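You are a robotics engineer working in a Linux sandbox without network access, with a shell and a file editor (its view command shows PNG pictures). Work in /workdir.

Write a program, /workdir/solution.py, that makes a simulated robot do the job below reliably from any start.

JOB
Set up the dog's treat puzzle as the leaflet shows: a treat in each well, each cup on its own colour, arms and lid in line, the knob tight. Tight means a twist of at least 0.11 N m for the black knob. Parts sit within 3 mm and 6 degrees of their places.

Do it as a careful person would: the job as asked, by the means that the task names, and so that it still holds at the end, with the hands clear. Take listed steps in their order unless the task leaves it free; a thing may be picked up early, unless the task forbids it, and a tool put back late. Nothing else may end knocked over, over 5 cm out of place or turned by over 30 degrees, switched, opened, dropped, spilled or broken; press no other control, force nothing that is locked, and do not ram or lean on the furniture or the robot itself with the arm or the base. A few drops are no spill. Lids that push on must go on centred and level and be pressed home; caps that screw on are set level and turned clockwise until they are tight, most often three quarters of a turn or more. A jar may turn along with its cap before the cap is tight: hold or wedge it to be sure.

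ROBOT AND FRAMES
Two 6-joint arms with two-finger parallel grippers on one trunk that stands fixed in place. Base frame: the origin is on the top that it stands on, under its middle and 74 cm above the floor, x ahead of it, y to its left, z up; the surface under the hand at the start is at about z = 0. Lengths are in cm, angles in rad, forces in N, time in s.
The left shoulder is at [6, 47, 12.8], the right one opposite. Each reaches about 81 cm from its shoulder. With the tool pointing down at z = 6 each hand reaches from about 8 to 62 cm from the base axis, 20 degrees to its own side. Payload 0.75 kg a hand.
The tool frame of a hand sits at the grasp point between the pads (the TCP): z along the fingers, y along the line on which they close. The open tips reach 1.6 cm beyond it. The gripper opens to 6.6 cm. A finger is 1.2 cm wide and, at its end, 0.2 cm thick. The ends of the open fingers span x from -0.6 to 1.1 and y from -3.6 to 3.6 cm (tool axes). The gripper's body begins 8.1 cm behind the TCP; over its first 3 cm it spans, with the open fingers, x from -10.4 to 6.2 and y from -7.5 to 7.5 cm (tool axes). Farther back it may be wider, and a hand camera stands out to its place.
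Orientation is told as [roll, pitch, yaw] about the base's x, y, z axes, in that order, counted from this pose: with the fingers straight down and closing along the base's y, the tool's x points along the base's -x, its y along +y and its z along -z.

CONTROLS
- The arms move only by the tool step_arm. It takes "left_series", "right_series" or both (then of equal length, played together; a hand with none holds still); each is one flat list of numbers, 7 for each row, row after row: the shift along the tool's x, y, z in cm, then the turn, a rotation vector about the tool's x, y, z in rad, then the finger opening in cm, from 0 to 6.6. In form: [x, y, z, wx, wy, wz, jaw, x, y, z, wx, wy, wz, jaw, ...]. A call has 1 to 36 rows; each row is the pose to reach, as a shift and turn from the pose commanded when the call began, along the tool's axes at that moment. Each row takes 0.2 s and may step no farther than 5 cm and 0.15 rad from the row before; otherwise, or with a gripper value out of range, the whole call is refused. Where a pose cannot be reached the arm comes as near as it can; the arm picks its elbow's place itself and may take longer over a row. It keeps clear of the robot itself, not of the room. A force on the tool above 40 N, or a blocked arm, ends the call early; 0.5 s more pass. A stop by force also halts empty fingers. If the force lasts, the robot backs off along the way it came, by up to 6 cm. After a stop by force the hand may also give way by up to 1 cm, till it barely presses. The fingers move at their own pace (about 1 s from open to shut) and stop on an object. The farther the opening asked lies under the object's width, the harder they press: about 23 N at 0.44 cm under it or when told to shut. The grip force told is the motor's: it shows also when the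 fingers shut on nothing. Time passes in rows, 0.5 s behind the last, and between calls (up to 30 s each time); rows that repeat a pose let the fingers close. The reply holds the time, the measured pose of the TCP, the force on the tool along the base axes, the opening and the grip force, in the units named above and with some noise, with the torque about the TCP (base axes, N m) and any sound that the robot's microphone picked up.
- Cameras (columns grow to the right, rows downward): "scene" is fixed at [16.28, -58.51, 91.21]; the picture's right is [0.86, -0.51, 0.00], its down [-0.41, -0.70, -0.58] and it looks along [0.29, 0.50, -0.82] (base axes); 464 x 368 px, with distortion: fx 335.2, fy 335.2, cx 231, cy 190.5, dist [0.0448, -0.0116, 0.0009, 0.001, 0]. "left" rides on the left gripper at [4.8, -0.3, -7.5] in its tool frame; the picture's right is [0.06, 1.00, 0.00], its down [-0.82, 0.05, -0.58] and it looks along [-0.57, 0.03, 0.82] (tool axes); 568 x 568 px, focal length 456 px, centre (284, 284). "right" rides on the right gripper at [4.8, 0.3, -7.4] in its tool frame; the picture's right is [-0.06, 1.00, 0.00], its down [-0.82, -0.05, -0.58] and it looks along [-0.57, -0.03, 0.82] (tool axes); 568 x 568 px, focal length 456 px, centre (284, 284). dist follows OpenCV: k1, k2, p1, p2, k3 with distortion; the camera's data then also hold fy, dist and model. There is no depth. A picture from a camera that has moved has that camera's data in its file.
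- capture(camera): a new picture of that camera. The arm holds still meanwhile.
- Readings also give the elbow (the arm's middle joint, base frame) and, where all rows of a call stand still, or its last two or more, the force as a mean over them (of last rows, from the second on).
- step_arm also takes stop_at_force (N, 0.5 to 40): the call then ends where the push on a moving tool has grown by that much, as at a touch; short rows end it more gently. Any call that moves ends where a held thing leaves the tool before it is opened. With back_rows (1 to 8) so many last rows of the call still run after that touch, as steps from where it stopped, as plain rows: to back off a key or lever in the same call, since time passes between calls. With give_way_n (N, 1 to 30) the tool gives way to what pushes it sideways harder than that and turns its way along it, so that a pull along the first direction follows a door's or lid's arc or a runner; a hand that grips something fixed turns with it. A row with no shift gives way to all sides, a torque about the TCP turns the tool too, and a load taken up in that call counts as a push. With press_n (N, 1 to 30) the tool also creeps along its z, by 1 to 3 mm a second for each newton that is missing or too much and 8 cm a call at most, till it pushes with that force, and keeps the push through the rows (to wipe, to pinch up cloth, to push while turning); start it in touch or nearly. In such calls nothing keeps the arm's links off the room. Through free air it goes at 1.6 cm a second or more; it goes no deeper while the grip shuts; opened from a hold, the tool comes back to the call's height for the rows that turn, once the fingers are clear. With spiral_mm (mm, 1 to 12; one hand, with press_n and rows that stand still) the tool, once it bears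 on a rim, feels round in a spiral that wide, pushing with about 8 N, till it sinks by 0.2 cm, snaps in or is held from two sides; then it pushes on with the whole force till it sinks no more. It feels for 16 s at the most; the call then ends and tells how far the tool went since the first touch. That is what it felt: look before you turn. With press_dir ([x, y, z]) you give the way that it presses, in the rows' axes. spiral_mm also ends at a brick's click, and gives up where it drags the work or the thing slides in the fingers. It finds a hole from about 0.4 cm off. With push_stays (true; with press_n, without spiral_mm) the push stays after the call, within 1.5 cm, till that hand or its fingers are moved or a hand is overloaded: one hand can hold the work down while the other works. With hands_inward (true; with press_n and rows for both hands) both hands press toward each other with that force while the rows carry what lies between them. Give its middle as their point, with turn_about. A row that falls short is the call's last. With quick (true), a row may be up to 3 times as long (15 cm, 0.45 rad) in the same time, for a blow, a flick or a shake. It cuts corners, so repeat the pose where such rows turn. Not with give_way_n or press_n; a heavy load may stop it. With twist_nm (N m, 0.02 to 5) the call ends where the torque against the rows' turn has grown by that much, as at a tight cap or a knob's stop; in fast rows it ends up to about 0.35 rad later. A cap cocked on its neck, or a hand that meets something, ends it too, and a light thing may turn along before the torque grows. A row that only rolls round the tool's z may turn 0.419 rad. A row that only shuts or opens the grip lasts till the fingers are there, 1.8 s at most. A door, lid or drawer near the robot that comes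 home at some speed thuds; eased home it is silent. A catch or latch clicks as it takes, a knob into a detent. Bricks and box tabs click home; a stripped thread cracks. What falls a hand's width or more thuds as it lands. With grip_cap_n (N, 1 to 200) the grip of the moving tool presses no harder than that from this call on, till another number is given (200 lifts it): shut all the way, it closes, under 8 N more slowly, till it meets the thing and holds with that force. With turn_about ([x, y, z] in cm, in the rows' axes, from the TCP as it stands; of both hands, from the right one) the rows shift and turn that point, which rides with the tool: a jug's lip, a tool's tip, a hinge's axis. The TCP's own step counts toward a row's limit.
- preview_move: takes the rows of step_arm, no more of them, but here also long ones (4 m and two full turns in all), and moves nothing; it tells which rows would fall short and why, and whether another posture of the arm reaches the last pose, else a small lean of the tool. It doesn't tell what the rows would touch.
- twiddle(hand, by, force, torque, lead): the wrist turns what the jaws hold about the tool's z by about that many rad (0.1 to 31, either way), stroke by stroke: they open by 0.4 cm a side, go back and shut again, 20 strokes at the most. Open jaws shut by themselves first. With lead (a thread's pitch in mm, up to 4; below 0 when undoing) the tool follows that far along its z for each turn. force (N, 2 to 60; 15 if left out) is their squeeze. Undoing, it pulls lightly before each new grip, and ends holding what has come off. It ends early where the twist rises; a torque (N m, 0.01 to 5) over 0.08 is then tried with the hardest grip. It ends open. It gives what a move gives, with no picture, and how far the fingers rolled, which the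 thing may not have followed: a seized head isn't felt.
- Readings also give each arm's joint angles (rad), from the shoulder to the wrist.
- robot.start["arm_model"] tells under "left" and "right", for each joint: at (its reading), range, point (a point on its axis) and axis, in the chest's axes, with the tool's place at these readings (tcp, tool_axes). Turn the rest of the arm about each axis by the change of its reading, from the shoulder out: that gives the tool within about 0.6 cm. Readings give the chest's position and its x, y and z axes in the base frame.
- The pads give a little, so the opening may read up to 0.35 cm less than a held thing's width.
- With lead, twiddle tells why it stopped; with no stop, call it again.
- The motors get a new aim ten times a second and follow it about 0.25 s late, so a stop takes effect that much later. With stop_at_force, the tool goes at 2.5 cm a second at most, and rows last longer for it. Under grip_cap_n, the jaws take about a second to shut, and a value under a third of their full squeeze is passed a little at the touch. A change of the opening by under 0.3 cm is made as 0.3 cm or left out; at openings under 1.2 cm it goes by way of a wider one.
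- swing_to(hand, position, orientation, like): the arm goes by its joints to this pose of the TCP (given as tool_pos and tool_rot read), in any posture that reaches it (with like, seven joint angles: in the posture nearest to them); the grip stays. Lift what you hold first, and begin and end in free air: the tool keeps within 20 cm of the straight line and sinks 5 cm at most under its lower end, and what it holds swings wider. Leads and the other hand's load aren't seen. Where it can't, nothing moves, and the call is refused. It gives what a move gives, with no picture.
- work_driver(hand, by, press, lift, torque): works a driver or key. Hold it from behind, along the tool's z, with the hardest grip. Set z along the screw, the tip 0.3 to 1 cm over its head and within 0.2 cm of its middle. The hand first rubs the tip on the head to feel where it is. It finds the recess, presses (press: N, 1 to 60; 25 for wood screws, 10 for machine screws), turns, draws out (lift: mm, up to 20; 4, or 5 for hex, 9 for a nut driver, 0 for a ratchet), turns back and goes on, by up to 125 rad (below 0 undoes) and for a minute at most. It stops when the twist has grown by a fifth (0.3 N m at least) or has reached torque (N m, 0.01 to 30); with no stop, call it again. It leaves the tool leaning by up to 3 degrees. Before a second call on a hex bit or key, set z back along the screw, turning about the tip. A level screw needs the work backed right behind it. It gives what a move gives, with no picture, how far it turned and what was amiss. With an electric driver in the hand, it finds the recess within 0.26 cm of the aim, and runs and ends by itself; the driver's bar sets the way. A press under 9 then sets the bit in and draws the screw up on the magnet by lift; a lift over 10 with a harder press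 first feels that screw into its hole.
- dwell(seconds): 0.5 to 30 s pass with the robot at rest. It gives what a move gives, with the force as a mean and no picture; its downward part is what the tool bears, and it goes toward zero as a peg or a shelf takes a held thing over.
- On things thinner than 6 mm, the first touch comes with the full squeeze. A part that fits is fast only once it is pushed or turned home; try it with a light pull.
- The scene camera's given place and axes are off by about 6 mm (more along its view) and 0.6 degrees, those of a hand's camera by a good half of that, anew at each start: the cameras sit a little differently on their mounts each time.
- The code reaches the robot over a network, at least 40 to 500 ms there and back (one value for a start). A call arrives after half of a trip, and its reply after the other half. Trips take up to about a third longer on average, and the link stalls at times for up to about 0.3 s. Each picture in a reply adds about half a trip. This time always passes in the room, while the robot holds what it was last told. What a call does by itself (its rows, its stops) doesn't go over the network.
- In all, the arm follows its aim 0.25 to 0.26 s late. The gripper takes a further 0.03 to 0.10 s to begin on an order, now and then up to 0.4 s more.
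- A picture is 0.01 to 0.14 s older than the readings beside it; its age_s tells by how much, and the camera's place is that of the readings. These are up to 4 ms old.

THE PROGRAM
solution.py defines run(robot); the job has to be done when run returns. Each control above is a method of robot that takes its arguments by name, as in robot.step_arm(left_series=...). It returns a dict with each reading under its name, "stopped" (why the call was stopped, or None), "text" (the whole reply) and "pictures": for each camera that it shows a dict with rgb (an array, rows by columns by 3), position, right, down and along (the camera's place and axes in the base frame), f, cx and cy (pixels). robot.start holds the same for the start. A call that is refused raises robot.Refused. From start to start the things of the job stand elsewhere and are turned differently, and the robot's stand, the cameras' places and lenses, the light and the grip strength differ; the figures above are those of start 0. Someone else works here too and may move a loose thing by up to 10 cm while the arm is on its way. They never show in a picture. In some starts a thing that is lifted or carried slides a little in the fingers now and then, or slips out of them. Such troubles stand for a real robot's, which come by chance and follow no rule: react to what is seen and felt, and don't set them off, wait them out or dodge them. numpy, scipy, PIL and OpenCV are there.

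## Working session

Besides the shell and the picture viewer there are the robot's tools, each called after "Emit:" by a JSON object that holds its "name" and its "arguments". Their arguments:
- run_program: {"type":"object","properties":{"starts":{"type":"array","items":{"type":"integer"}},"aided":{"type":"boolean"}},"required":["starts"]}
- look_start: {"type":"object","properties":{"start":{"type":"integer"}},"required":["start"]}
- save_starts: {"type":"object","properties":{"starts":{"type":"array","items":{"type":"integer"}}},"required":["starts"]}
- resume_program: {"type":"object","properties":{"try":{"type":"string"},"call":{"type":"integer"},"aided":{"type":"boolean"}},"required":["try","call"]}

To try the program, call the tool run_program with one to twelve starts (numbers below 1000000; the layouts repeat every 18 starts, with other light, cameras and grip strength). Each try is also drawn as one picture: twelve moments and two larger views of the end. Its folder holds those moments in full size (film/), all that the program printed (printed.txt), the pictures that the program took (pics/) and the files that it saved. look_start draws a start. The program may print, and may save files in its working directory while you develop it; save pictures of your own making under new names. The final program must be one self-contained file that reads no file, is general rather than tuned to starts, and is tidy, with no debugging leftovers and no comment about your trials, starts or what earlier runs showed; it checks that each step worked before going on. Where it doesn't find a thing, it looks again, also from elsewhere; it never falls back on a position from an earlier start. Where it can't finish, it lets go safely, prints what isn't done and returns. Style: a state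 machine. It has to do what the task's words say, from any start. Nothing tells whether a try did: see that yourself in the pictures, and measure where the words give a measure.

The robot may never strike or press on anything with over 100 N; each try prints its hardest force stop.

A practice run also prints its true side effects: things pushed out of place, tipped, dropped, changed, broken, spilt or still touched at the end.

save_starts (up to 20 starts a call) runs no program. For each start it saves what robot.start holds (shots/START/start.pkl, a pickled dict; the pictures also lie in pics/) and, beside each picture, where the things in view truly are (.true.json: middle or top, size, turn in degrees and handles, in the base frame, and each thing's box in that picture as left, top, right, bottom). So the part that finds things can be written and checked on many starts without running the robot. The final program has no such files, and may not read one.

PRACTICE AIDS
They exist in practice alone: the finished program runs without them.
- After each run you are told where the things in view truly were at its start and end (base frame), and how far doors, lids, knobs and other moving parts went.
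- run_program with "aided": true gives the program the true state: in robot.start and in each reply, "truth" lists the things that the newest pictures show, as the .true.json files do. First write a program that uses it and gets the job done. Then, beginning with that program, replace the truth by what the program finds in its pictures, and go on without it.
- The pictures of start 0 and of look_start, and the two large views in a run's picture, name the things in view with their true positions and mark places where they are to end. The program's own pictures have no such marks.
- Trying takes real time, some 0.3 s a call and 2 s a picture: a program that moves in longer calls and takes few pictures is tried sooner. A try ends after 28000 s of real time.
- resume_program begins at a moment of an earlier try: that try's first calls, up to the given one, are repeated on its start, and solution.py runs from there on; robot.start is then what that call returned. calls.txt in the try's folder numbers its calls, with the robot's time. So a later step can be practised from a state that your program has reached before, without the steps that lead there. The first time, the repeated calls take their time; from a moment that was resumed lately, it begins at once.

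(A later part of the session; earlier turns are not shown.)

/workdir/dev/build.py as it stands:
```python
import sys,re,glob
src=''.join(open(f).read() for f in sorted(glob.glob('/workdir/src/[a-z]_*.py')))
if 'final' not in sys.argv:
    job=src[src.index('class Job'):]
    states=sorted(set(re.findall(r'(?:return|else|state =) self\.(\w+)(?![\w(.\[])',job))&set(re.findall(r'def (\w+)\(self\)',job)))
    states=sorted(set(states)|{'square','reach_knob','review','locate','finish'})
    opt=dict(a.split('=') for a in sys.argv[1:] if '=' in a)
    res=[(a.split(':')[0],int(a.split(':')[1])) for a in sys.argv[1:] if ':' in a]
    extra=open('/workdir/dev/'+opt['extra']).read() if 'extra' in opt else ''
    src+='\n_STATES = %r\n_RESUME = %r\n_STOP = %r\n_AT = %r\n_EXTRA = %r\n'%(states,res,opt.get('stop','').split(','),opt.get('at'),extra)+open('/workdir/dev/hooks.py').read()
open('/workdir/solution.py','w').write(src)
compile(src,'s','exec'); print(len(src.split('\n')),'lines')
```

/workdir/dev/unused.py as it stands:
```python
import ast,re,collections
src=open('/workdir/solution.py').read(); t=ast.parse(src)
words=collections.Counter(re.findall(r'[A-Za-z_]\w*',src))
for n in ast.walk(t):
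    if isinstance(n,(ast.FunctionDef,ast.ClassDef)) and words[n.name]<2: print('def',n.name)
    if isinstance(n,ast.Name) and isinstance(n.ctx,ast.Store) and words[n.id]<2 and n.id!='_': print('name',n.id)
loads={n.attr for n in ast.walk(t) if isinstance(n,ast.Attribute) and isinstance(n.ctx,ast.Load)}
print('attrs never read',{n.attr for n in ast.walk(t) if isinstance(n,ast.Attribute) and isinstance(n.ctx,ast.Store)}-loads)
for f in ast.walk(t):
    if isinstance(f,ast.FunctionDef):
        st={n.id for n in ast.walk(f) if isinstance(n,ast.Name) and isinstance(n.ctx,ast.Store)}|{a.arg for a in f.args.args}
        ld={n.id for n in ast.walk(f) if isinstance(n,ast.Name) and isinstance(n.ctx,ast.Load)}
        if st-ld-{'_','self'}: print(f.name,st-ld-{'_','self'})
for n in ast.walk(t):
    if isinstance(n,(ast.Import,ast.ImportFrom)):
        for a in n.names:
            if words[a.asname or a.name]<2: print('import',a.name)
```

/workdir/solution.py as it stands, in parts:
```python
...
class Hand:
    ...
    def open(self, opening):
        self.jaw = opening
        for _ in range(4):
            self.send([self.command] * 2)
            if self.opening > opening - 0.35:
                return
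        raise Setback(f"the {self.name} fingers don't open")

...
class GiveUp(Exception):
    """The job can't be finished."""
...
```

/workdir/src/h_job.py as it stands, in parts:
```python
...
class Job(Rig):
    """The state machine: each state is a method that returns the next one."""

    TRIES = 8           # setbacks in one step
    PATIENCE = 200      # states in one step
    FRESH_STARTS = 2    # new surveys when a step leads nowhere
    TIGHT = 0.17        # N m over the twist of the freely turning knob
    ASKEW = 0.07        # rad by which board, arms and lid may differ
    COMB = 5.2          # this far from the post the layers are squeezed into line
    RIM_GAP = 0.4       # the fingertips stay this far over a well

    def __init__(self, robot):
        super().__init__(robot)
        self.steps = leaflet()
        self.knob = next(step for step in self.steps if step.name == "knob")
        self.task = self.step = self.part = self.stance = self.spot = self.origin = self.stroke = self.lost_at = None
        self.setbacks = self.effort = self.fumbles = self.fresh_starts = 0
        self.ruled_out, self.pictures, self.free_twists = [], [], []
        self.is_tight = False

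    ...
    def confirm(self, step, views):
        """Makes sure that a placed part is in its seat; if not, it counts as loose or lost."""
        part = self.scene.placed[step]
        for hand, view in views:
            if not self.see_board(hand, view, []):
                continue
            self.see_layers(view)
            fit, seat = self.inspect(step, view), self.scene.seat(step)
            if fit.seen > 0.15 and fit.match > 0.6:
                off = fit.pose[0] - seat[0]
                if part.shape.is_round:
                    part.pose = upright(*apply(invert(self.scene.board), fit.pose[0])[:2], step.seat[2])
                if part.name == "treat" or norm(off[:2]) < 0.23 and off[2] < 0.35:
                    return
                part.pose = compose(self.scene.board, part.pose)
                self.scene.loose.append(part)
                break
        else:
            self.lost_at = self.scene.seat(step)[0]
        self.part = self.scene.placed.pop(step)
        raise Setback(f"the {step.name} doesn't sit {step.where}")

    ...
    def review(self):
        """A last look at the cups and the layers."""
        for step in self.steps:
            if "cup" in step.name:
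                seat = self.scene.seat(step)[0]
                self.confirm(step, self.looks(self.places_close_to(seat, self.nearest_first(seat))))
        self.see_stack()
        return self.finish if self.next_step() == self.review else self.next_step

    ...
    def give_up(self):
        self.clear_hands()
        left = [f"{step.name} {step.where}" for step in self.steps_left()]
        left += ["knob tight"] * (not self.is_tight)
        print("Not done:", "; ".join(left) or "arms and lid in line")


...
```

```bash
cd /workdir && python3 - <<'EOF'
p='src/h_job.py'
s=open(p).read()
s=s.replace('''    ASKEW = 0.07        # rad by which board, arms and lid may differ
''','''    ASKEW = 0.07        # rad by which board, arms and lid may differ
    ASTRAY = 0.28       # a part may be seen this far from its seat
''')
s=s.replace("norm(off[:2]) < 0.23 and off[2] < 0.35","norm(off[:2]) < self.ASTRAY and off[2] < 0.35")
s=s.replace("self.setbacks = self.effort = self.fumbles = self.fresh_starts = 0","self.setbacks = self.effort = self.fumbles = self.reviews = self.fresh_starts = 0")
s=s.replace('''        """A last look at the cups and the layers."""
''','''        """A last look at the cups and the layers."""
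        self.reviews += 1
        if self.reviews > self.TRIES:
            raise GiveUp("the last look keeps finding faults")
''')
s=s.replace('''"; ".join(left) or "arms and lid in line")''','''"; ".join(left) or "cups, arms and lid made sure of")''')
open(p,'w').write(s)
EOF
mkdir -p old/src_v14 && cp src/*.py old/src_v14/ && python3 dev/build.py final && awk 'length>120' solution.py && python3 dev/unused.py; wc -l solution.py; sed -n 305,392p src/h_job.py
```

```text
2207 lines
def __post_init__
attrs never read set()
2206 solution.py
        tilt = RIGHTED_TILT if self.stance.tilt in RIGHTING_TILTS else 0.0
        lowest = np.vstack([apply(part.pose, part.shape.hull), LOW_CORNERS]) @ attitude(0.0, tilt)[2]
        obstacles, ways = self.scene.obstacles(), []
        for (i, j), turn in product(np.argwhere(room[::3, ::3] > part.shape.half_width + 1.0) * 3, (-2, 2, -1, 1, 0)):
            spot = self.scene.CELLS[i, j]
            tool = spot + (0.2 - lowest.min()) * UP, attitude(hand.arm.azimuth(spot) + turn * np.pi / 4, tilt)
            if 28 < norm((spot - hand.arm.shoulder)[:2]) < 54 and hand.margin(tool) > 0.1:
                space = min(room[i, j], 8.0) + 0.5 * min(norm(self.scene.walls - spot, axis=1).min(), 20.0)
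                ways.append((0.1 * norm(spot - hand.tool[0]) - space - 3.0 * abs(turn), tool))
        best = np.inf, None
        for cost, tool in sorted(ways, key=lambda way: way[0]):
            if cost > best[0]:
                break
            next_grips = [(tool[0], attitude(heading(tool[1]) + turn, RIGHTING_TILTS[1])) for turn in (0.0, np.pi)]
            gaps = [gripper_gap(obstacles, pose, FULL_OPENING) for pose in (tool, backed(tool, 5.0), *next_grips)]
            cost += 3.0 * np.clip(2.0 - np.array(gaps), 0.0, 2.0).sum()
            if min(gaps[:2]) > 0.8 and cost < best[0]:
                best = cost, tool
        if best[1] is None:
            raise GiveUp(f"there is no room to stand the {part.name} up")
        return best[1]

    def stand_up(self):
        """Sets a tipped part down so that it falls on its next face, and looks how it came to rest."""
        hand, tool = self.hand, self.righting_pose()
        self.go(hand, raised(tool, 4.0))
        hand.settle(raised(tool, 0.6), TIP, 1.0, 0.4)
        hand.nudge(tool, TIP, touching=True)
        hand.open(jaw_for(self.part.shape))
        hand.load, self.lost_at = None, apply(hand.tool, TIP) * [1.0, 1.0, 0.0]
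        hand.slide(raised(backed(hand.tool, 4.0), 3.0))
        return self.locate

    def carry(self):
        if self.part.shape.is_tipped:
            return self.stand_up
        hand, (pose, entry), obstacles = self.hand, self.target(), self.scene.obstacles()
        [put] = self.stances(pose, entry, obstacles, [self.stance])
        if put.cost == np.inf:
            return self.set_aside
        self.stance = put
        self.go(hand, self.tool_over(entry + 4.5))
        if not hand.can_reach(self.tool_over(pose[0][2])):
            self.rule_out(self.tool_over(pose[0][2]))
            return self.carry
        view = hand.look()
        if not self.spot:
            fit = self.see_board(hand, view)
            if fit is None or fit.slack(10.0) > 0.1:
                view = self.find_board([hand])
            self.see_layers(view)
            if norm(self.target()[0][0] - pose[0]) > 1.0:
                return self.carry
            if norm(hand.miss(self.tool_over(entry + 4.5), self.part.pose[0])) > 4.0:
                self.go(hand, self.tool_over(entry + 4.5))
        return self.lower

    def lower(self):
        hand, entry = self.hand, self.target()[1]
        hand.nudge(self.tool_over(entry + 1.3), self.part.pose[0])
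        view = hand.look()
        if not self.spot:
            if not self.see_board(hand, view):
                raise Setback("the board isn't where it was")
            self.see_layers(view)
        tolerance = 0.3 if self.spot else 0.12 if self.step.rim else 0.08
        hand.settle(self.tool_over(entry + 0.45), self.part.pose[0], tolerance, 0.25)
        return self.insert

    def sink(self, z, slack):
        """Lowers the part's underside to a height; False if something holds it up."""
        for push in (0.0, 0.3, 0.5):
            if self.underside() < z + slack:
                break
            if push == 0.5 and self.target()[1] == POST_TOP and self.underside() > min(z + 0.5, POST_TOP - 0.25):
                self.hand.feel_for_hole()
            if self.underside() > z + slack:
                self.hand.nudge(self.tool_over(z - push), self.part.pose[0], touching=True)
        return self.underside() < z + slack

    def is_on_thread(self):
        """The knob sinks only a little onto the post, so both are measured anew."""
        view, board = self.hand.look(), self.scene.board
        knob = apply(view.tool, self.part.pose[0])
        fit = self.see_board(self.hand, view)
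        knob = apply(invert(fit.pose if fit and fit.slack(10.0) < 0.1 else board), knob)
        return norm(knob[:2]) < 0.28 and knob[2] < POST_TOP - 0.18
```

```bash
cd /workdir && sed -n 1,640p solution.py
```

```text
"""Sets up the dog's treat puzzle with two soft arms and their hand cameras.

Lengths are in cm, angles in rad. A pose is a pair (position, rotation matrix); the
origin of a part is the middle of its underside. The arms' readings are some degrees
off, so each hand is calibrated on its own fingers and on the puzzle board, and every
grasp and placement is aimed from a fresh close picture.
"""
from dataclasses import dataclass, field, replace
from itertools import chain, product, takewhile

import cv2
import numpy as np
from numpy.linalg import norm
from scipy import ndimage
from scipy.spatial.transform import Rotation

# ---------------------------------------------------------------- geometry

UP = np.array([0.0, 0.0, 1.0])
DOWN = np.diag([-1.0, 1.0, -1.0])


def rz(a):
    c, s = np.cos(a), np.sin(a)
    return np.array([[c, -s, 0.0], [s, c, 0.0], [0.0, 0.0, 1.0]])


def ry(a):
    c, s = np.cos(a), np.sin(a)
    return np.array([[c, 0.0, s], [0.0, 1.0, 0.0], [-s, 0.0, c]])


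def rexp(w):
    return cv2.Rodrigues(np.array(w, float))[0]


def rlog(R):
    return Rotation.from_matrix(R).as_rotvec()


def wrap(a, period=2 * np.pi):
    return (a + period / 2) % period - period / 2


def heading(R):
    """Turn about the vertical of a part, or of a tool that points downward."""
    return np.arctan2(-R[0, 1], R[1, 1])


def lean(R):
    return np.arccos(min(1.0, abs(R[2, 2])))


def attitude(yaw, tilt=0.0):
    """Tool axes with level jaws and the fingers tilted towards the heading yaw."""
    return rz(yaw) @ ry(-tilt) @ DOWN


def compose(a, b):
    return a[0] + a[1] @ b[0], a[1] @ b[1]


def invert(a):
    return -a[1].T @ a[0], a[1].T


def apply(pose, points):
    return pose[0] + np.asarray(points) @ pose[1].T


def raised(pose, dz):
    return pose[0] + dz * UP, pose[1]


def backed(tool, distance):
    """The tool's pose, drawn back along its fingers."""
    return tool[0] - distance * tool[1][:, 2], tool[1]


def upright(x, y, z, yaw=0.0):
    return np.array([x, y, z], float), rz(yaw)


def circle(radius, z=0.0, x=0.0, y=0.0, n=48):
    t = np.arange(n) * 2 * np.pi / n
    return np.c_[x + radius * np.cos(t), y + radius * np.sin(t), np.full(n, z)]


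def slab(half_x, half_y, corner, levels):
    """Hull points of a rounded box; levels are pairs (height, inset)."""
    return np.vstack([circle(corner - inset, z, sx * (half_x - corner), sy * (half_y - corner), n=24)
                      for z, inset in levels for sx in (-1, 1) for sy in (-1, 1)])


def turned(levels):
    """Hull points of a round thing; levels are pairs (height, radius)."""
    return np.vstack([circle(radius, z) for z, radius in levels])


# ---------------------------------------------------------------- the things

@dataclass
class Shape:
    colour: str
    half_length: float
    half_width: float
    height: float
    hull: np.ndarray
    outline: np.ndarray = None                      # what shows as its colour, if not the hull
    holes: list = field(default_factory=list)       # (x, radius) of rims in the top face
    spots: list = field(default_factory=list)       # (x, y, colour) of discs on the top face
    ends: list = field(default_factory=list)        # (pose, is open) of a hollow part's ends, z outward
    mouth: tuple = ()                               # radii that lie on the rim of its mouth and within it
    bite: float = 1.0                               # fingertips this far below the top
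    pad: float = 0.25                               # held this far along the tool's x
    squeeze: float = 15.0                           # N
    roughness: float = 0.0                          # how far flutes stray from the hull
    is_tipped: bool = False

    def __post_init__(self):
        self.is_round = self.half_length == self.half_width
        if self.is_round:
            self.top = np.vstack([circle(self.half_width * k, self.height, n=n) for k, n in ((1, 16), (0.5, 6))])
        else:
            self.top = np.array([(x, y, self.height) for x in np.linspace(-1, 1, 21) * self.half_length
                                 for y in np.linspace(-1, 1, 7) * self.half_width])


BOARD_TOP = 2.3
POST_TOP = 10.3
KNOB_LOOSE, KNOB_HOME = 9.85, 9.1                   # its underside before and after it is screwed down
RING_TOP = 3.0
TRAY_TOP = 0.4
SPOT_RADIUS = 2.9
SPOTS = {"red": (-11.5, -6.2), "yellow": (11.5, -6.2), "blue": (11.5, 6.2), "green": (-11.5, 6.2)}
ARM_WELL = 4.8
ARM_WELL_DEPTH = 1.8
BORE = (0.0, 0.65)
CUP_WALL = 0.3


def arm_shape(colour):
    hull = slab(7.27, 2.365, 1.05, [(0.0, 0.0), (2.3, 0.0)])
    holes = [BORE, (-ARM_WELL, 1.58), (ARM_WELL, 1.58)]
    return Shape(colour, 7.25, 2.4, 2.3, hull, holes=holes, bite=1.9, squeeze=20.0)


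def open_below(height):
    return [((np.zeros(3), DOWN), True), (upright(0.0, 0.0, height), False)]


def cup_shape(colour):
    return Shape(colour, 2.3, 2.3, 3.8, turned([(0.0, 2.28), (3.5, 2.28), (3.8, 2.11)]),
                 ends=open_below(3.8), mouth=(2.07, 1.61), bite=2.0, squeeze=10.0)


def moved(shape, pose, **changes):
    ends = [(compose(pose, end), is_open) for end, is_open in shape.ends]
    return replace(shape, hull=apply(pose, shape.hull), ends=ends, is_tipped=True, **changes)


def on_its_side(shape):
    """A round part that lies with its top towards x."""
    radius, length = shape.half_width, shape.height
    return moved(shape, (np.array([-length / 2, 0.0, radius]), ry(np.pi / 2)),
                 half_length=length / 2, height=2 * radius, bite=radius + 0.8, pad=0.25 + 0.22 * length)


def on_its_head(shape):
    holes = [(0.0, shape.half_width - CUP_WALL)] if shape.colour in SPOTS else []
    return moved(shape, (shape.height * UP, DOWN), holes=holes, bite=shape.height / 2 + 0.8)


BOARD = Shape("wood", 15.5, 10.0, BOARD_TOP, slab(15.5, 10.0, 2.5, [(0.0, 0.0), (2.15, 0.0), (BOARD_TOP, 0.15)]),
              spots=[(x, y, colour) for colour, (x, y) in SPOTS.items()])
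POST = Shape("wood", 0.6, 0.6, POST_TOP, turned([(BOARD_TOP, 0.6), (POST_TOP, 0.6)]))
SUNK_TREAT = Shape(None, 1.2, 1.2, 1.5, circle(1.17, 1.5))
SHAPES = {
    "spacer": Shape("pale", 1.8, 1.8, 0.9, turned([(0.0, 1.74), (0.06, 1.8), (0.84, 1.8), (0.9, 1.74)]),
                    outline=circle(1.775, 0.9), bite=0.72),
    "orange arm": arm_shape("orange"),
    "teal arm": arm_shape("teal"),
    "lid": Shape("purple", 7.25, 2.4, 1.2, slab(7.32, 2.375, 1.1, [(0.0, 0.0), (1.1, 0.0), (1.2, 0.08)]),
                 holes=[BORE], squeeze=20.0),
    "knob": Shape("dark", 1.7, 1.7, 2.8, turned([(0.0, 1.1), (1.5, 1.65), (2.57, 1.65), (2.8, 1.42)]),
                  ends=open_below(2.8), mouth=(0.85, 0.3), bite=1.6, pad=0.0, roughness=0.08),
    "treat": Shape("brown", 1.2, 1.2, 1.6, turned([(0.0, 1.07), (0.1, 1.16), (1.5, 1.16), (1.6, 1.06)]),
                   bite=0.7, squeeze=5.0),
    **{colour + " cup": cup_shape(colour) for colour in SPOTS},
}
TIPPED = {name: [on_its_side(shape)] + [on_its_head(shape)] * (name != "treat")
          for name, shape in SHAPES.items() if shape.height > shape.half_length}


@dataclass(eq=False)
class Step:
    """One line of the leaflet: a kind of part and its seat, in the board's frame."""
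    name: str
    where: str
    seat: tuple
    entry: float                # from this height down its underside is guided
    rim: float = 0.0            # the fingertips stay above this
    carrier: "Step" = None      # the arm whose well is the seat


def leaflet():
    steps, z = [], BOARD_TOP
    for name in ("spacer", "orange arm", "teal arm", "lid", "knob"):
        layer = Step(name, "on the post", (0.0, 0.0, KNOB_LOOSE if name == "knob" else z), POST_TOP)
        z += SHAPES[name].height
        steps.append(layer)
        steps += [Step("treat", "in the " + name, (x, 0.0, z - ARM_WELL_DEPTH), z, z, layer)
                  for x, _ in SHAPES[name].holes[1:]]
    steps += [Step("treat", f"in the {colour} well", (x, y, BOARD_TOP), RING_TOP, RING_TOP)
              for colour, (x, y) in SPOTS.items()]
    steps += [Step(colour + " cup", "on its colour", (x, y, BOARD_TOP), BOARD_TOP + SHAPES["treat"].height)
              for colour, (x, y) in SPOTS.items()]
    return steps


FULL_OPENING = 6.6
TIP = np.array([0.3, 0.0, 1.6])                     # between the fingertips, in the tool frame
LOW_CORNERS = np.array([[0.9, 0.0, 1.6], [6.5, 0.0, -6.5]])     # of fingers and camera, when they tilt ahead


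def finger_edge(opening, side):
    """The corners that outline a finger in its hand's camera, in the tool frame."""
    corners = np.array([[1.74, 1.56, -2.4], [0.815, 0.166, 1.6], [0.815, 0.0, 1.6],
                        [-0.172, 0.0, 1.6], [-1.586, 0.387, -2.4]])
    return (corners + [0.0, opening / 2, 0.0]) * [1.0, side, 1.0]


def tip_level(tool):
    return apply(tool, TIP)[2] - 0.55 * abs(tool[1][2, 0])


def grip_pose(shape, pose, yaw, tilt, along):
    """The tool's pose when it holds a part, some way along it from its middle."""
    axes, (x, y, _) = attitude(yaw, tilt), along * rz(yaw)[:, 0] @ pose[1]
    middle = apply(pose, [x, y, shape.height - shape.bite / 2]) + 0.45 * abs(np.sin(tilt)) * UP
    return middle - axes @ [shape.pad, 0.0, TIP[2] - shape.bite / 2 / np.cos(tilt)], axes


def gripper_gap(points, tool, opening):
    """Least distance from points to the fingers, the gripper's body and its camera."""
    x, y, z = apply(invert(tool), points[points[:, 2] > tip_level(tool) - 0.05]).T
    y, back = np.abs(y), TIP[2] - z
    fingers = [-back, back - 10, opening / 2 - y, y - opening / 2 - 0.2 - 0.37 * back,
               x - 0.9 - 0.25 * back, -0.3 - 0.36 * back - x]
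    body = [z + 8.1, -24 - z, y - 7.5, x - 6.2, -10.4 - x]
    camera = [z + 6.5, -14 - z, y - 2.5, x - 7.5, 3.0 - x]
    return min(np.max(sides, axis=0).min(initial=20.0) for sides in (fingers, body, camera))


def part_gap(points, shape, pose):
    """Least distance from points to a carried part."""
    x, y, z = apply(invert(pose), points).T
    return np.max([np.abs(x) - shape.half_length, np.abs(y) - shape.half_width, -z], axis=0).min(initial=20.0)


# ---------------------------------------------------------------- vision

TABLE_TINT = np.array([0.80, 0.91, 1.0])


def sample(image, uv, how=cv2.INTER_LINEAR):
    """Image values at an array of pixels that has two or three axes."""
    grid = np.asarray(uv, np.float32)
    if grid.ndim == 2:
        return sample(image, grid[:, None], how)[:, 0]
    return cv2.remap(image, grid, None, how, borderMode=cv2.BORDER_REPLICATE)


def table_gains(pictures):
    """White balance that gives the table, which fills most of these pictures, its own tint."""
    pixels = np.vstack([p["rgb"][:300:4, 120:450:4].reshape(-1, 3) for p in pictures]).astype(float)
    pixels = pixels[(pixels.min(1) > 70) & (pixels.max(1) < 245)]
    gains = TABLE_TINT / np.median(pixels / pixels[:, 2:], axis=0)
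    return gains / gains.mean()


def glare_on(table, shaded, white, image):
    """The white into which the shaded table passes over without an edge, with the soft shadows in it."""
    soft = cv2.GaussianBlur(image, (0, 0), 1.5)
    even = (table | white) & (cv2.morphologyEx(soft, cv2.MORPH_GRADIENT, np.ones((3, 3))).max(2) < 6)
    labels = cv2.connectedComponents(np.uint8(even))[1]
    is_table = np.bincount(labels[even & shaded], minlength=labels.max() + 1) > 150
    return white & (soft[..., 0] < cv2.dilate(soft[..., 0] * is_table[labels], np.ones((15, 15))) + 3)


def colour_masks(image, ceiling):
    """Which pixels may belong to each colour of thing; glare makes all of them paler."""
    soft = cv2.GaussianBlur(np.minimum(image, ceiling), (0, 0), 0.8)
    h, s, v = cv2.split(cv2.cvtColor(soft, cv2.COLOR_RGB2HSV))
    warmth = (soft[..., 0] + 1) / (soft[..., 2] + 1)
    table = (h > 185) & (h < 240) & (warmth < 0.94) & (s < 0.37) & (v > 45)
    bright = np.percentile(v, 80)
    level = np.median(v[table & (v > 0.5 * bright)]) if np.mean(table & (v > 0.5 * bright)) > 0.03 else 0.8 * bright
    lit, white = v > 28, (s < 0.22) & (v > min(1.2 * level, 0.97 * ceiling))
    glare = glare_on(table, table & (v < level) & ~white, white, image)
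    return {
        "table": table & (v > 0.42 * level) | glare,
        "red": lit & ((h < 15) | (h > 340)) & (s > np.where(v > 200, 0.22, 0.36)),
        "orange": lit & (h > 6) & (h < np.where(v > 225, 46, 36)) & (s > np.interp(h, [29, 35], [0.3, 0.38])),
        "brown": lit & (h > 8) & (h < 36) & (s > 0.33),
        "wood": ((h > 22) & (h < 70) & (s > 0.14) & (v > 0.4 * level)) | ((warmth > 0.99) & (s < 0.2) & (v > 200)),
        "yellow": lit & (h > 39) & (h < 68) & (s > np.interp(h, [42, 50, 57], [0.55, 0.38, 0.27])),
        "green": lit & (h > 90) & (h < 160) & (s > 0.2),
        "teal": lit & (h > 160) & (h < 194) & (s > 0.2),
        "blue": lit & (h > 202) & (h < 235) & (s > 0.39),
        "purple": lit & (h > 250) & (h < 305) & (s > 0.17),
        "pale": (white | (warmth > np.where(v > 225, 0.915, 0.95)) & (s < 0.22) & (v > 0.75 * level)) & ~glare,
        "dark": (v < 0.25 * level) | ((v < 0.58 * level) & (s < 0.2)),
    }


class View:
    """A picture with the poses of its camera and of the tool that carries it."""

    def __init__(self, picture, gains, reading, tool, camera):
        self.reading, self.tool, self.camera = reading, tool, camera
        self.image = np.float32(picture["rgb"] * gains)
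        self.focal = picture["f"]
        self.centre = np.array([picture["cx"], picture["cy"]]) - 0.5
        self.size = np.array(self.image.shape[1::-1])
        masks = colour_masks(self.image, ceiling=255 * float(min(gains)))
        self.masks = {name: np.float32(mask) for name, mask in masks.items()}
        self.hidden = np.zeros(self.image.shape[:2], np.uint8)

    def project(self, points):
        q = (points - self.camera[0]) @ self.camera[1]
        return q[..., :2] / np.maximum(q[..., 2:], 0.5) * self.focal + self.centre

    def on_plane(self, uv, z):
        rays = np.c_[(uv - self.centre) / self.focal, np.ones(len(uv))] @ self.camera[1].T
        return self.camera[0] + rays * ((z - self.camera[0][2]) / np.minimum(rays[:, 2:], -0.05))

    def cover(self, points, margin=0, onto=None):
        """Mask of the convex body with these points."""
        mask = np.zeros_like(self.hidden) if onto is None else onto
        hull = cv2.convexHull(np.clip(self.project(points), -8000, 8000).round().astype(np.int32))
        cv2.fillConvexPoly(mask, hull, 1)
        if margin:
            cv2.polylines(mask, [hull], True, 1, 2 * margin)
        return mask

    def hide_fingers(self, opening):
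        for side in (-1, 1):
            edge = finger_edge(opening, side)
            far = np.vstack([edge[0] + 0.95 * (edge[0] - edge[1]), edge[4] + 1.6 * (edge[4] - edge[3])])
            self.cover(apply(self.tool, np.vstack([edge, far, far + [0.0, 3.0 * side, 0.0]])), 4, self.hidden)

    def shows(self, uv, hidden=None):
        inside = np.all((uv > 1) & (uv < self.size - 2), axis=-1)
        return inside & (sample(self.hidden if hidden is None else hidden, uv, cv2.INTER_NEAREST) == 0)
< truncated lines 356-370 >
...(at, at + 1e-3))
    front = (points - view.camera[0]) @ view.camera[1][:, 2] > 1.5
    uv = view.project(points)
    step = view.project(ahead) - uv
    normals = np.c_[step[:, 1], -step[:, 0]] / (norm(step, axis=1, keepdims=True) + 1e-12)
    normals *= np.sign(((uv - uv.mean(0)) * normals).sum(1))[:, None]
    return points[front], normals[front]


def model_edges(view, shape, pose):
    """Groups (points, normals, colour inside or None, is the outline) that the thing should show."""
    body = apply(pose, shape.hull if shape.outline is None else shape.outline)
    hull = cv2.convexHull(view.project(body).astype(np.float32), returnPoints=False)[:, 0]
    points, normals = loop_edges(view, body[hull], 60 if shape.is_round else 140)
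    if shape.spots:
        top = points[:, 2] > pose[0][2] + 0.8 * shape.height
        points, normals = points[top], normals[top]
    groups = [(points, normals, shape.colour, True)]
    for x, radius in shape.holes:
        groups.append((*loop_edges(view, apply(pose, circle(radius, shape.height, x)), 36), None, False))
    for x, y, colour in shape.spots:
        groups.append((*loop_edges(view, apply(pose, circle(SPOT_RADIUS, shape.height, x, y)), 48), colour, False))
    return [group for group in groups if len(group[0])]


def edge_offsets(view, uv, normals, colour, reach, is_fine, hidden):
    """Where the edge lies along each normal: (offset in pixels, is in view, was found)."""
    steps = np.linspace(-reach, reach, 4 * int(reach) + 1)
    line = uv[:, None] + steps[None, :, None] * normals[:, None]
    seen = view.shows(line, hidden).all(1)
    if colour is not None:
        share = sample(view.masks[colour], line)
        starts, ends = share[:, :3].max(1) > 0.5, share[:, -2:].max(1) < 0.5
    if colour is None or is_fine:
        profile = sample(view.image, line)
        inner, outer = profile[:, :2].mean(1), profile[:, -2:].mean(1)
        contrast, is_glaring = inner - outer, False
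        if colour not in (None, "pale", "dark"):    # blind to shadows on the ground
            contrast -= outer * ((contrast * outer).sum(1) / ((outer ** 2).sum(1) + 1))[:, None]
            is_glaring = inner.min(1) > 160
        size = norm(contrast, axis=1)
        share = np.clip(np.einsum("nsc,nc->ns", profile - outer[:, None], contrast) / (size[:, None] ** 2 + 1e-6), 0, 1)
        found = size > (22 if colour is None else np.select([starts & ends, starts | is_glaring], [8, 15], 40))
    else:
        share, found = np.maximum.accumulate(share[:, ::-1], axis=1)[:, ::-1], starts & ends
    return (share.mean(1) - 0.5) * (2 * reach + 0.5), seen, seen & found


@dataclass
class Fit:
    shape: Shape
    pose: tuple
    twist: np.ndarray           # shift and turn from the guess, about the pivot
    information: np.ndarray     # of the twist, from the picture alone
    seen: float                 # share of the model's edges that is in view
    match: float                # share of those that the picture bears out

    def slack(self, lever):
        """How far the picture leaves a thing open to slide or, at a lever, to turn on its plane."""
        scale = np.array([1.0, 1.0, 1 / lever])
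        planar = self.information[np.ix_([0, 1, 5], [0, 1, 5])] * np.outer(scale, scale)
        return max(np.linalg.eigvalsh(planar)[0], 1e-6) ** -0.5


def fit_shape(view, shape, guess, spread, reach=14, axes=np.eye(3), pivot=None, hidden=None):
    """Moves a shape from a guessed pose onto its edges in the picture.

    spread holds the expected errors of the guess: three shifts and three turns along axes.
    """
    pivot = guess[0] if pivot is None else pivot
    basis = np.kron(np.eye(2), axes)
    prior = np.diag(np.r_[np.zeros(6), 1 / 0.4 ** 2])
    prior[:6, :6] = basis @ np.diag(1 / np.square(spread)) @ basis.T
    state, pose = np.zeros(7), guess    # the seventh is how much the outline is blurred outward
    rough = round(shape.roughness * view.focal / norm(guess[0] + shape.height * UP - view.camera[0]))
    if shape.colour is None:
        reach = min(reach, 0.3 * np.ptp(view.project(apply(guess, shape.hull)), axis=0).min())
    for window in [r for r in (28, 20, 14, 14, 9, 6, 4) if r <= reach] + [4, 3, 3]:
        is_fine, window = window < 5, window + rough
        rows, offsets, seen, found = [], [], [], []
        for points, normals, colour, is_outline in model_edges(view, shape, pose):
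            uv = view.project(points)
            if colour is None and window > max(6, 0.3 * np.ptp(uv, axis=0).min()):
                continue
            offset, in_view, ok = edge_offsets(view, uv, normals, colour, window, is_fine, hidden)
            rows.append(np.c_[view.jacobian(points, normals, pivot + state[:3]), np.full(len(points), is_outline)])
            offsets.append(offset - state[6] * is_outline)
            seen.append(in_view)
            found.append(ok)
        if not rows:
            return Fit(shape, guess, np.zeros(6), np.zeros((6, 6)), 0.0, 0.0)
        rows, offsets, seen, found = map(np.concatenate, (rows, offsets, seen, found))
        step, noise = np.zeros(7), max(1.0, window / 5, rough)
        for scale in (window, window / 2, window / 4, window / 4):
            weights = found / (1 + ((offsets - rows @ step) / (scale + rough)) ** 2) / noise ** 2
            information = rows.T @ (rows * weights[:, None])
            step = np.linalg.solve(information + prior, rows.T @ (weights * offsets) - prior @ state)
        state += step
        turn = rexp(state[3:6])
        pose = pivot + state[:3] + turn @ (guess[0] - pivot), turn @ guess[1]
    good = found & (np.abs(offsets - rows @ step) < 1.3 + rough)
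    information = information[:6, :6] - np.outer(information[:6, 6], information[6, :6]) / (information + prior)[6, 6]
    return Fit(shape, pose, state[:6], information, seen.mean(), good.sum() / max(seen.sum(), 1))


def blobs(view, colour, z, least_area, hidden):
    """Patches of a colour, each as points on the plane at height z, with its area there."""
    mask = cv2.morphologyEx(np.uint8(view.masks[colour] * (hidden == 0)), cv2.MORPH_OPEN, np.ones((3, 3)))
    for contour in cv2.findContours(mask, cv2.RETR_CCOMP, cv2.CHAIN_APPROX_NONE)[0]:
        if len(contour) > 24 and cv2.contourArea(contour, True) < 0:
            rim = np.float32(view.on_plane(contour[:, 0].astype(float), z)[:, :2])
            area = cv2.contourArea(rim)
            if area > least_area and np.abs(rim).max() < 110:
                yield rim, area


def share_of(view, colour, points, hidden=None):
    """Share of those points in view that show a colour; 0 if there are hardly any."""
    uv = view.project(points)
    seen = view.shows(uv, hidden)
    return sample(view.masks[colour], uv)[seen].mean() if seen.sum() >= 4 else 0.0


def share_around(view, colour, shape, pose, hidden):
    """Share of a colour in a band round a thing."""
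    body = apply(pose, shape.hull)
    width = max(2, round(0.5 * view.focal / norm(pose[0] - view.camera[0])))
    band = (view.cover(body, 2 * width) > view.cover(body, width)) & (hidden == 0)
    return view.masks[colour][band].mean() if band.any() else 0.0


def share_within(view, colour, shape, pose, hidden):
    inside = view.cover(apply(pose, shape.hull)) > hidden
    return view.masks[colour][inside].sum() / max(inside.sum(), 1)


def standout(view, fit, hidden):
    """How much more of a part's colour there is within its outline than round it."""
    thing = fit.shape.colour, fit.shape, fit.pose
    return share_within(view, *thing, hidden) - share_around(view, *thing, hidden)


def is_wrong_way_round(view, fit, hidden):
    """Whether a hollow part shows a dark mouth where it should be shut, or the other way round."""
    for end, is_open in fit.shape.ends:
        end = compose(fit.pose, end)
        rings = view.project(np.array([apply(end, circle(radius)) for radius in fit.shape.mouth]))
        seen, sight = view.shows(rings, hidden).all(0), view.camera[0] - end[0]
        if seen.sum() > 12 and sight @ end[1][:, 2] > 0.3 * norm(sight):
            rim, inside = sample(view.image, rings[:, seen]).max(-1)
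            return (np.percentile(inside, 15) < 0.56 * np.median(rim)) != is_open
    return False


def fit_resting(view, shape, guess, slack, hidden, may_lean):
    """Fits a thing at rest that is expected within slack of a pose."""
    reach = view.focal * min(slack, 0.9) / norm(guess[0] - view.camera[0])
    rise, tilt = (0.8 * slack, 0.2 * slack) if may_lean else (0.15, 1e-3)
    spread = [2 * slack, 2 * slack, rise, tilt, tilt, 1e-3 if shape.is_round else 0.3 * slack]
    fit = fit_shape(view, shape, guess, spread, reach, hidden=hidden)
    is_sound = lean(fit.pose[1]) < 0.6 and not is_wrong_way_round(view, fit, hidden)
    return fit if is_sound else replace(fit, match=0.0)


def fit_sunk_treat(view, seat, hidden):
    """Fits the top of a treat in its well: an even brown disc within a gap of another shade."""
    def distinctness(pose):
        rings = [view.project(apply(pose, circle(radius, SUNK_TREAT.height))) for radius in (0.6, 1.05, 1.28)]
        seen = view.shows(np.array(rings), hidden).all(0)
        core, inner, outer = (sample(view.image, ring)[seen] for ring in rings)
        inside, outside = np.minimum(norm([inner - core, outer - core], axis=2) / (norm(core, axis=1) + 1), 0.3)
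        return (outside - inside).sum() / max(seen.sum(), 16)

    guesses = [compose(seat, upright(x, y, 0.0)) for x, y in product(np.linspace(-0.4, 0.4, 9), repeat=2)]
    fit = fit_shape(view, SUNK_TREAT, max(guesses, key=distinctness), [0.2, 0.2, 0.15] + [0.003] * 3, 4, hidden=hidden)
    by_size = fit_shape(view, SUNK_TREAT, fit.pose, [1.0] * 3 + [0.003] * 3, 4, hidden=hidden)
    is_raised = by_size.match > 0.85 and by_size.twist[2] > 0.7
    is_inside = norm((fit.pose[0] - seat[0])[:2]) < 0.6 and not is_raised
    is_brown = share_of(view, "brown", apply(fit.pose, circle(0.7, SUNK_TREAT.height)), hidden) > 0.6
    return fit if is_inside and is_brown and fit.match > 0.8 else replace(fit, match=0.0)


def find_parts(view, name, z, hidden, has_fallen=False):
    """Fits of all parts of a kind that the picture shows at height z; fallen ones may lean or be tipped."""
    shape = SHAPES[name]
    footprint = 4 * shape.half_length * shape.half_width
    level = shape.height * (1.0 if shape.outline is not None else 0.6)
    fits = []
    for rim, area in blobs(view, shape.colour, z + level, 0.3 * footprint, hidden):
        (x, y), (a, b), angle = cv2.minAreaRect(rim)
        if area > 4 * footprint or max(a, b) > 2 * shape.half_length + 3 * shape.height:
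            continue
        yaw, unseen = np.radians(angle + 90 * (b > a)), shape.half_length - max(a, b) / 2
        shifts = (-unseen, 0.0, unseen) if unseen > 0.4 and not shape.is_round else (0.0,)
        guesses = [(shape, upright(x + shift * np.cos(yaw), y + shift * np.sin(yaw), z, yaw)) for shift in shifts]
        guesses += [(other, upright(x, y, z, turn)) for other in TIPPED.get(name, []) if has_fallen
                    for turn in np.arange(1 if other.is_round else 12) * np.pi / 6]
        best, score = None, 0.7 if has_fallen else 0.6
        for may_lean, (posture, guess) in product((False, True)[:1 + has_fallen], guesses):
            doubt = 0.12 * may_lean + 0.04 * posture.is_tipped
            if score < 0.97 - doubt:
                fit = fit_resting(view, posture, guess, 1.0, hidden, may_lean)
                is_likely = fit.seen > (0.65 if doubt else 0.45) and -0.7 < fit.twist[2] < (3.0 if may_lean else 0.7)
                if is_likely and fit.match - doubt > score:
                    best, score = fit, fit.match - doubt
        fits += [best] if best else []
    return fits


def board_spots(view, hidden):
    """The coloured discs on wood: (area, middle, place on the board)."""
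    for colour, place in SPOTS.items():
        for rim, area in blobs(view, colour, BOARD_TOP, 7.0, hidden):
            middle, radius = cv2.minEnclosingCircle(rim)
            if radius < 5.5 and share_of(view, "wood", circle(radius + 0.4, BOARD_TOP, *middle), hidden) > 0.45:
                yield area, np.array(middle), np.array(place)


def guess_board(spots):
    """Board poses that pairs of discs suggest."""
    spots = sorted(spots, key=lambda spot: -spot[0])
    for i, (_, a, place_a) in enumerate(spots):
        for _, b, place_b in spots[:i]:
            apart, true_apart = complex(*(a - b)), complex(*(place_a - place_b))
            if abs(true_apart) > 0 and abs(abs(apart / true_apart) - 1) < 0.2:
                yaw = np.angle(apart / true_apart)
                yield upright(*((a + b) / 2 - rz(yaw)[:2, :2] @ (place_a + place_b) / 2), 0.0, yaw)


def fit_mount(view, opening):
    """The camera's shift and turn on its mount, from the outline of the open fingers; None if unclear.

    The view has the tool frame for its world.
    """
    grey = view.image.max(2)
    home, twist, share = view.camera, np.zeros(6), np.linspace(0.08, 0.92, 16)[:, None]
    prior = np.diag(1 / np.square([0.6] * 3 + [0.006] * 3))
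    for reach in (45, 30, 15, 8, 4, 3, 3):
        view.camera = home[0] + twist[:3], rexp(twist[3:]) @ home[1]
        rows, offsets = [], []
        for side in (-1, 1):
            corners = finger_edge(opening, side)
            for k in (0, 2, 3):
                a, b = corners[k], corners[k + 1]
                points = a + share * (b - a)
                step = np.diff(view.project(np.array([a, b])), axis=0)[0]
                normals = np.tile(side * np.array([-step[1], step[0]]) / norm(step), (len(points), 1))
                steps = np.linspace(-reach, reach, 4 * reach + 1)
                line = view.project(points)[:, None] + steps[None, :, None] * normals[:, None]
                profile = sample(grey, line)
                dark, light = profile[:, :2].mean(1, keepdims=True), profile[:, -2:].mean(1, keepdims=True)
                ok = view.shows(line).all(1) & (dark[:, 0] < 0.55 * light[:, 0]) & (light[:, 0] > 70)
                inside = np.clip((light - profile) / (light - dark + 1e-6), 0, 1)
                inside = inside > 0.5 if reach > 4 else inside
                rows.append(-view.jacobian(points, normals, view.camera[0])[ok])
                offsets.append(((inside.mean(1) - 0.5) * (2 * reach + 0.5))[ok])
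        rows, offsets, step = np.vstack(rows), np.concatenate(offsets), np.zeros(6)
        for scale in (reach, reach / 2, reach / 4):
            weighted = rows.T / (1 + ((offsets - rows @ step) / scale) ** 2)
            step = np.linalg.solve(weighted @ rows + prior, weighted @ offsets - prior @ twist)
        twist += step
    return twist if np.sum(np.abs(offsets - rows @ step) < 1.2) > 55 else None


# ---------------------------------------------------------------- the arms

class Arm:
    """Kinematics of one arm, in the frame of its own readings."""

    LEAST_BEND = 0.24
```

```bash
cd /workdir && cp solution.py old/final_v14.py && python3 -c "import ast;ast.parse(open('solution.py').read())" && grep -n "open(\|import " solution.py | grep -v "hand.open\|self.open\|def open" ; cat dev/endchk.py; md5sum solution.py
```

```text
8:from dataclasses import dataclass, field, replace
9:from itertools import chain, product, takewhile
11:import cv2
12:import numpy as np
13:from numpy.linalg import norm
14:from scipy import ndimage
15:from scipy.spatial.transform import Rotation
import numpy as np
# board x,y,yaw ; red, yellow, blue, green ; layer turns ; knob z
D={
197:((20.3,-2.2,76),[(23.7,-14.7),(29.0,7.5),(17.0,10.5),(11.6,-11.9)],[(20.4,-2.2,-103),(20.4,-2.2,76),(20.4,-2.2,77)]),
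198:((39.8,-3.4,-89),[(33.6,7.9),(33.8,-15.0),(46.2,-14.8),(45.9,8.2)],[(39.9,-3.5,90),(39.9,-3.4,-89),(39.9,-3.4,-92)]),
199:((31.6,-3.6,136),[(44.2,-7.2),(27.7,8.9),(19.1,0.0),(35.5,-16.1)],[(31.6,-3.6,-46),(31.6,-3.6,135),(31.5,-3.6,138)]),
200:((34.9,0.1,-90),[(28.6,11.6),(28.7,-11.3),(41.2,-11.3),(41.2,11.6)],[(34.9,0.2,90),(34.9,0.1,90),(34.9,0.1,-90)]),
201:((34.5,-8.6,12),[(24.6,-17.1),(47.1,-12.4),(44.4,-0.2),(22.1,-5.0)],[(34.6,-8.6,-168),(34.5,-8.6,12),(34.5,-8.6,12)]),
202:((34.2,-3.1,5),[(23.2,-10.3),(46.1,-8.4),(45.1,4.0),(22.2,2.0)],[(34.2,-3.2,5),(34.2,-3.1,5),(34.1,-3.1,-175)]),
203:((35.0,7.4,20),[(26.2,-2.2),(47.9,5.4),(43.8,17.1),(22.1,9.5)],[(34.9,7.5,-162),(34.9,7.5,-162),(34.9,7.5,18)]),
204:((36.6,3.7,80),[(40.8,-8.5),(44.7,13.9),(32.4,16.1),(28.5,-6.4)],[(36.5,3.8,-99),(36.5,3.8,-99),(36.5,3.8,-102)]),
205:((35.1,-0.4,-169),[(45.2,7.9),(22.7,3.5),(25.1,-8.5),(47.6,-4.2)],[(35.2,-0.4,11),(35.2,-0.4,11),(35.1,-0.3,-169)]),
206:((34.4,6.3,-18),[(21.6,4.1),(43.4,-3.1),(47.3,8.6),(25.5,15.7)],[(34.3,6.3,-18),(34.4,6.3,162),(34.3,6.3,161)]),
207:((29.7,-10.3,0),[(18.3,-16.4),(41.3,-16.4),(41.4,-4.1),(18.2,-4.1)],[(29.7,-10.2,0),(29.7,-10.2,0)]),
208:((32.6,5.1,-6),[(20.5,0.2),(43.4,-2.3),(44.6,9.9),(21.7,12.3)],[(32.5,5.0,-6),(32.6,5.0,-6),(32.6,5.1,174)]),
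}
S=np.array([(-11.5,-6.2),(11.5,-6.2),(11.5,6.2),(-11.5,6.2)])
for k,(b,c,l) in D.items():
    best=None
    for d in np.linspace(-.5,.5,21):   # the told turn is rounded to a degree
        a=np.radians(b[2]+d);R=np.array([[np.cos(a),-np.sin(a)],[np.sin(a),np.cos(a)]])
        e=np.linalg.norm(np.array(c)-b[:2]-S@R.T,axis=1)*10
        if d==0 or abs(d)<1e-9: e0=e
        if best is None or e.max()<best.max(): best=e
    print(k,'cups mm',e0.round(1),'best in rounding',best.round(1),'layers deg',[(t[2]-b[2]+90)%180-90 for t in l],'mm',[round(10*float(np.hypot(t[0]-b[0],t[1]-b[1])),1) for t in l])
3e990e07b7fb10fd5bf2f57eb6383e4c  solution.py
```

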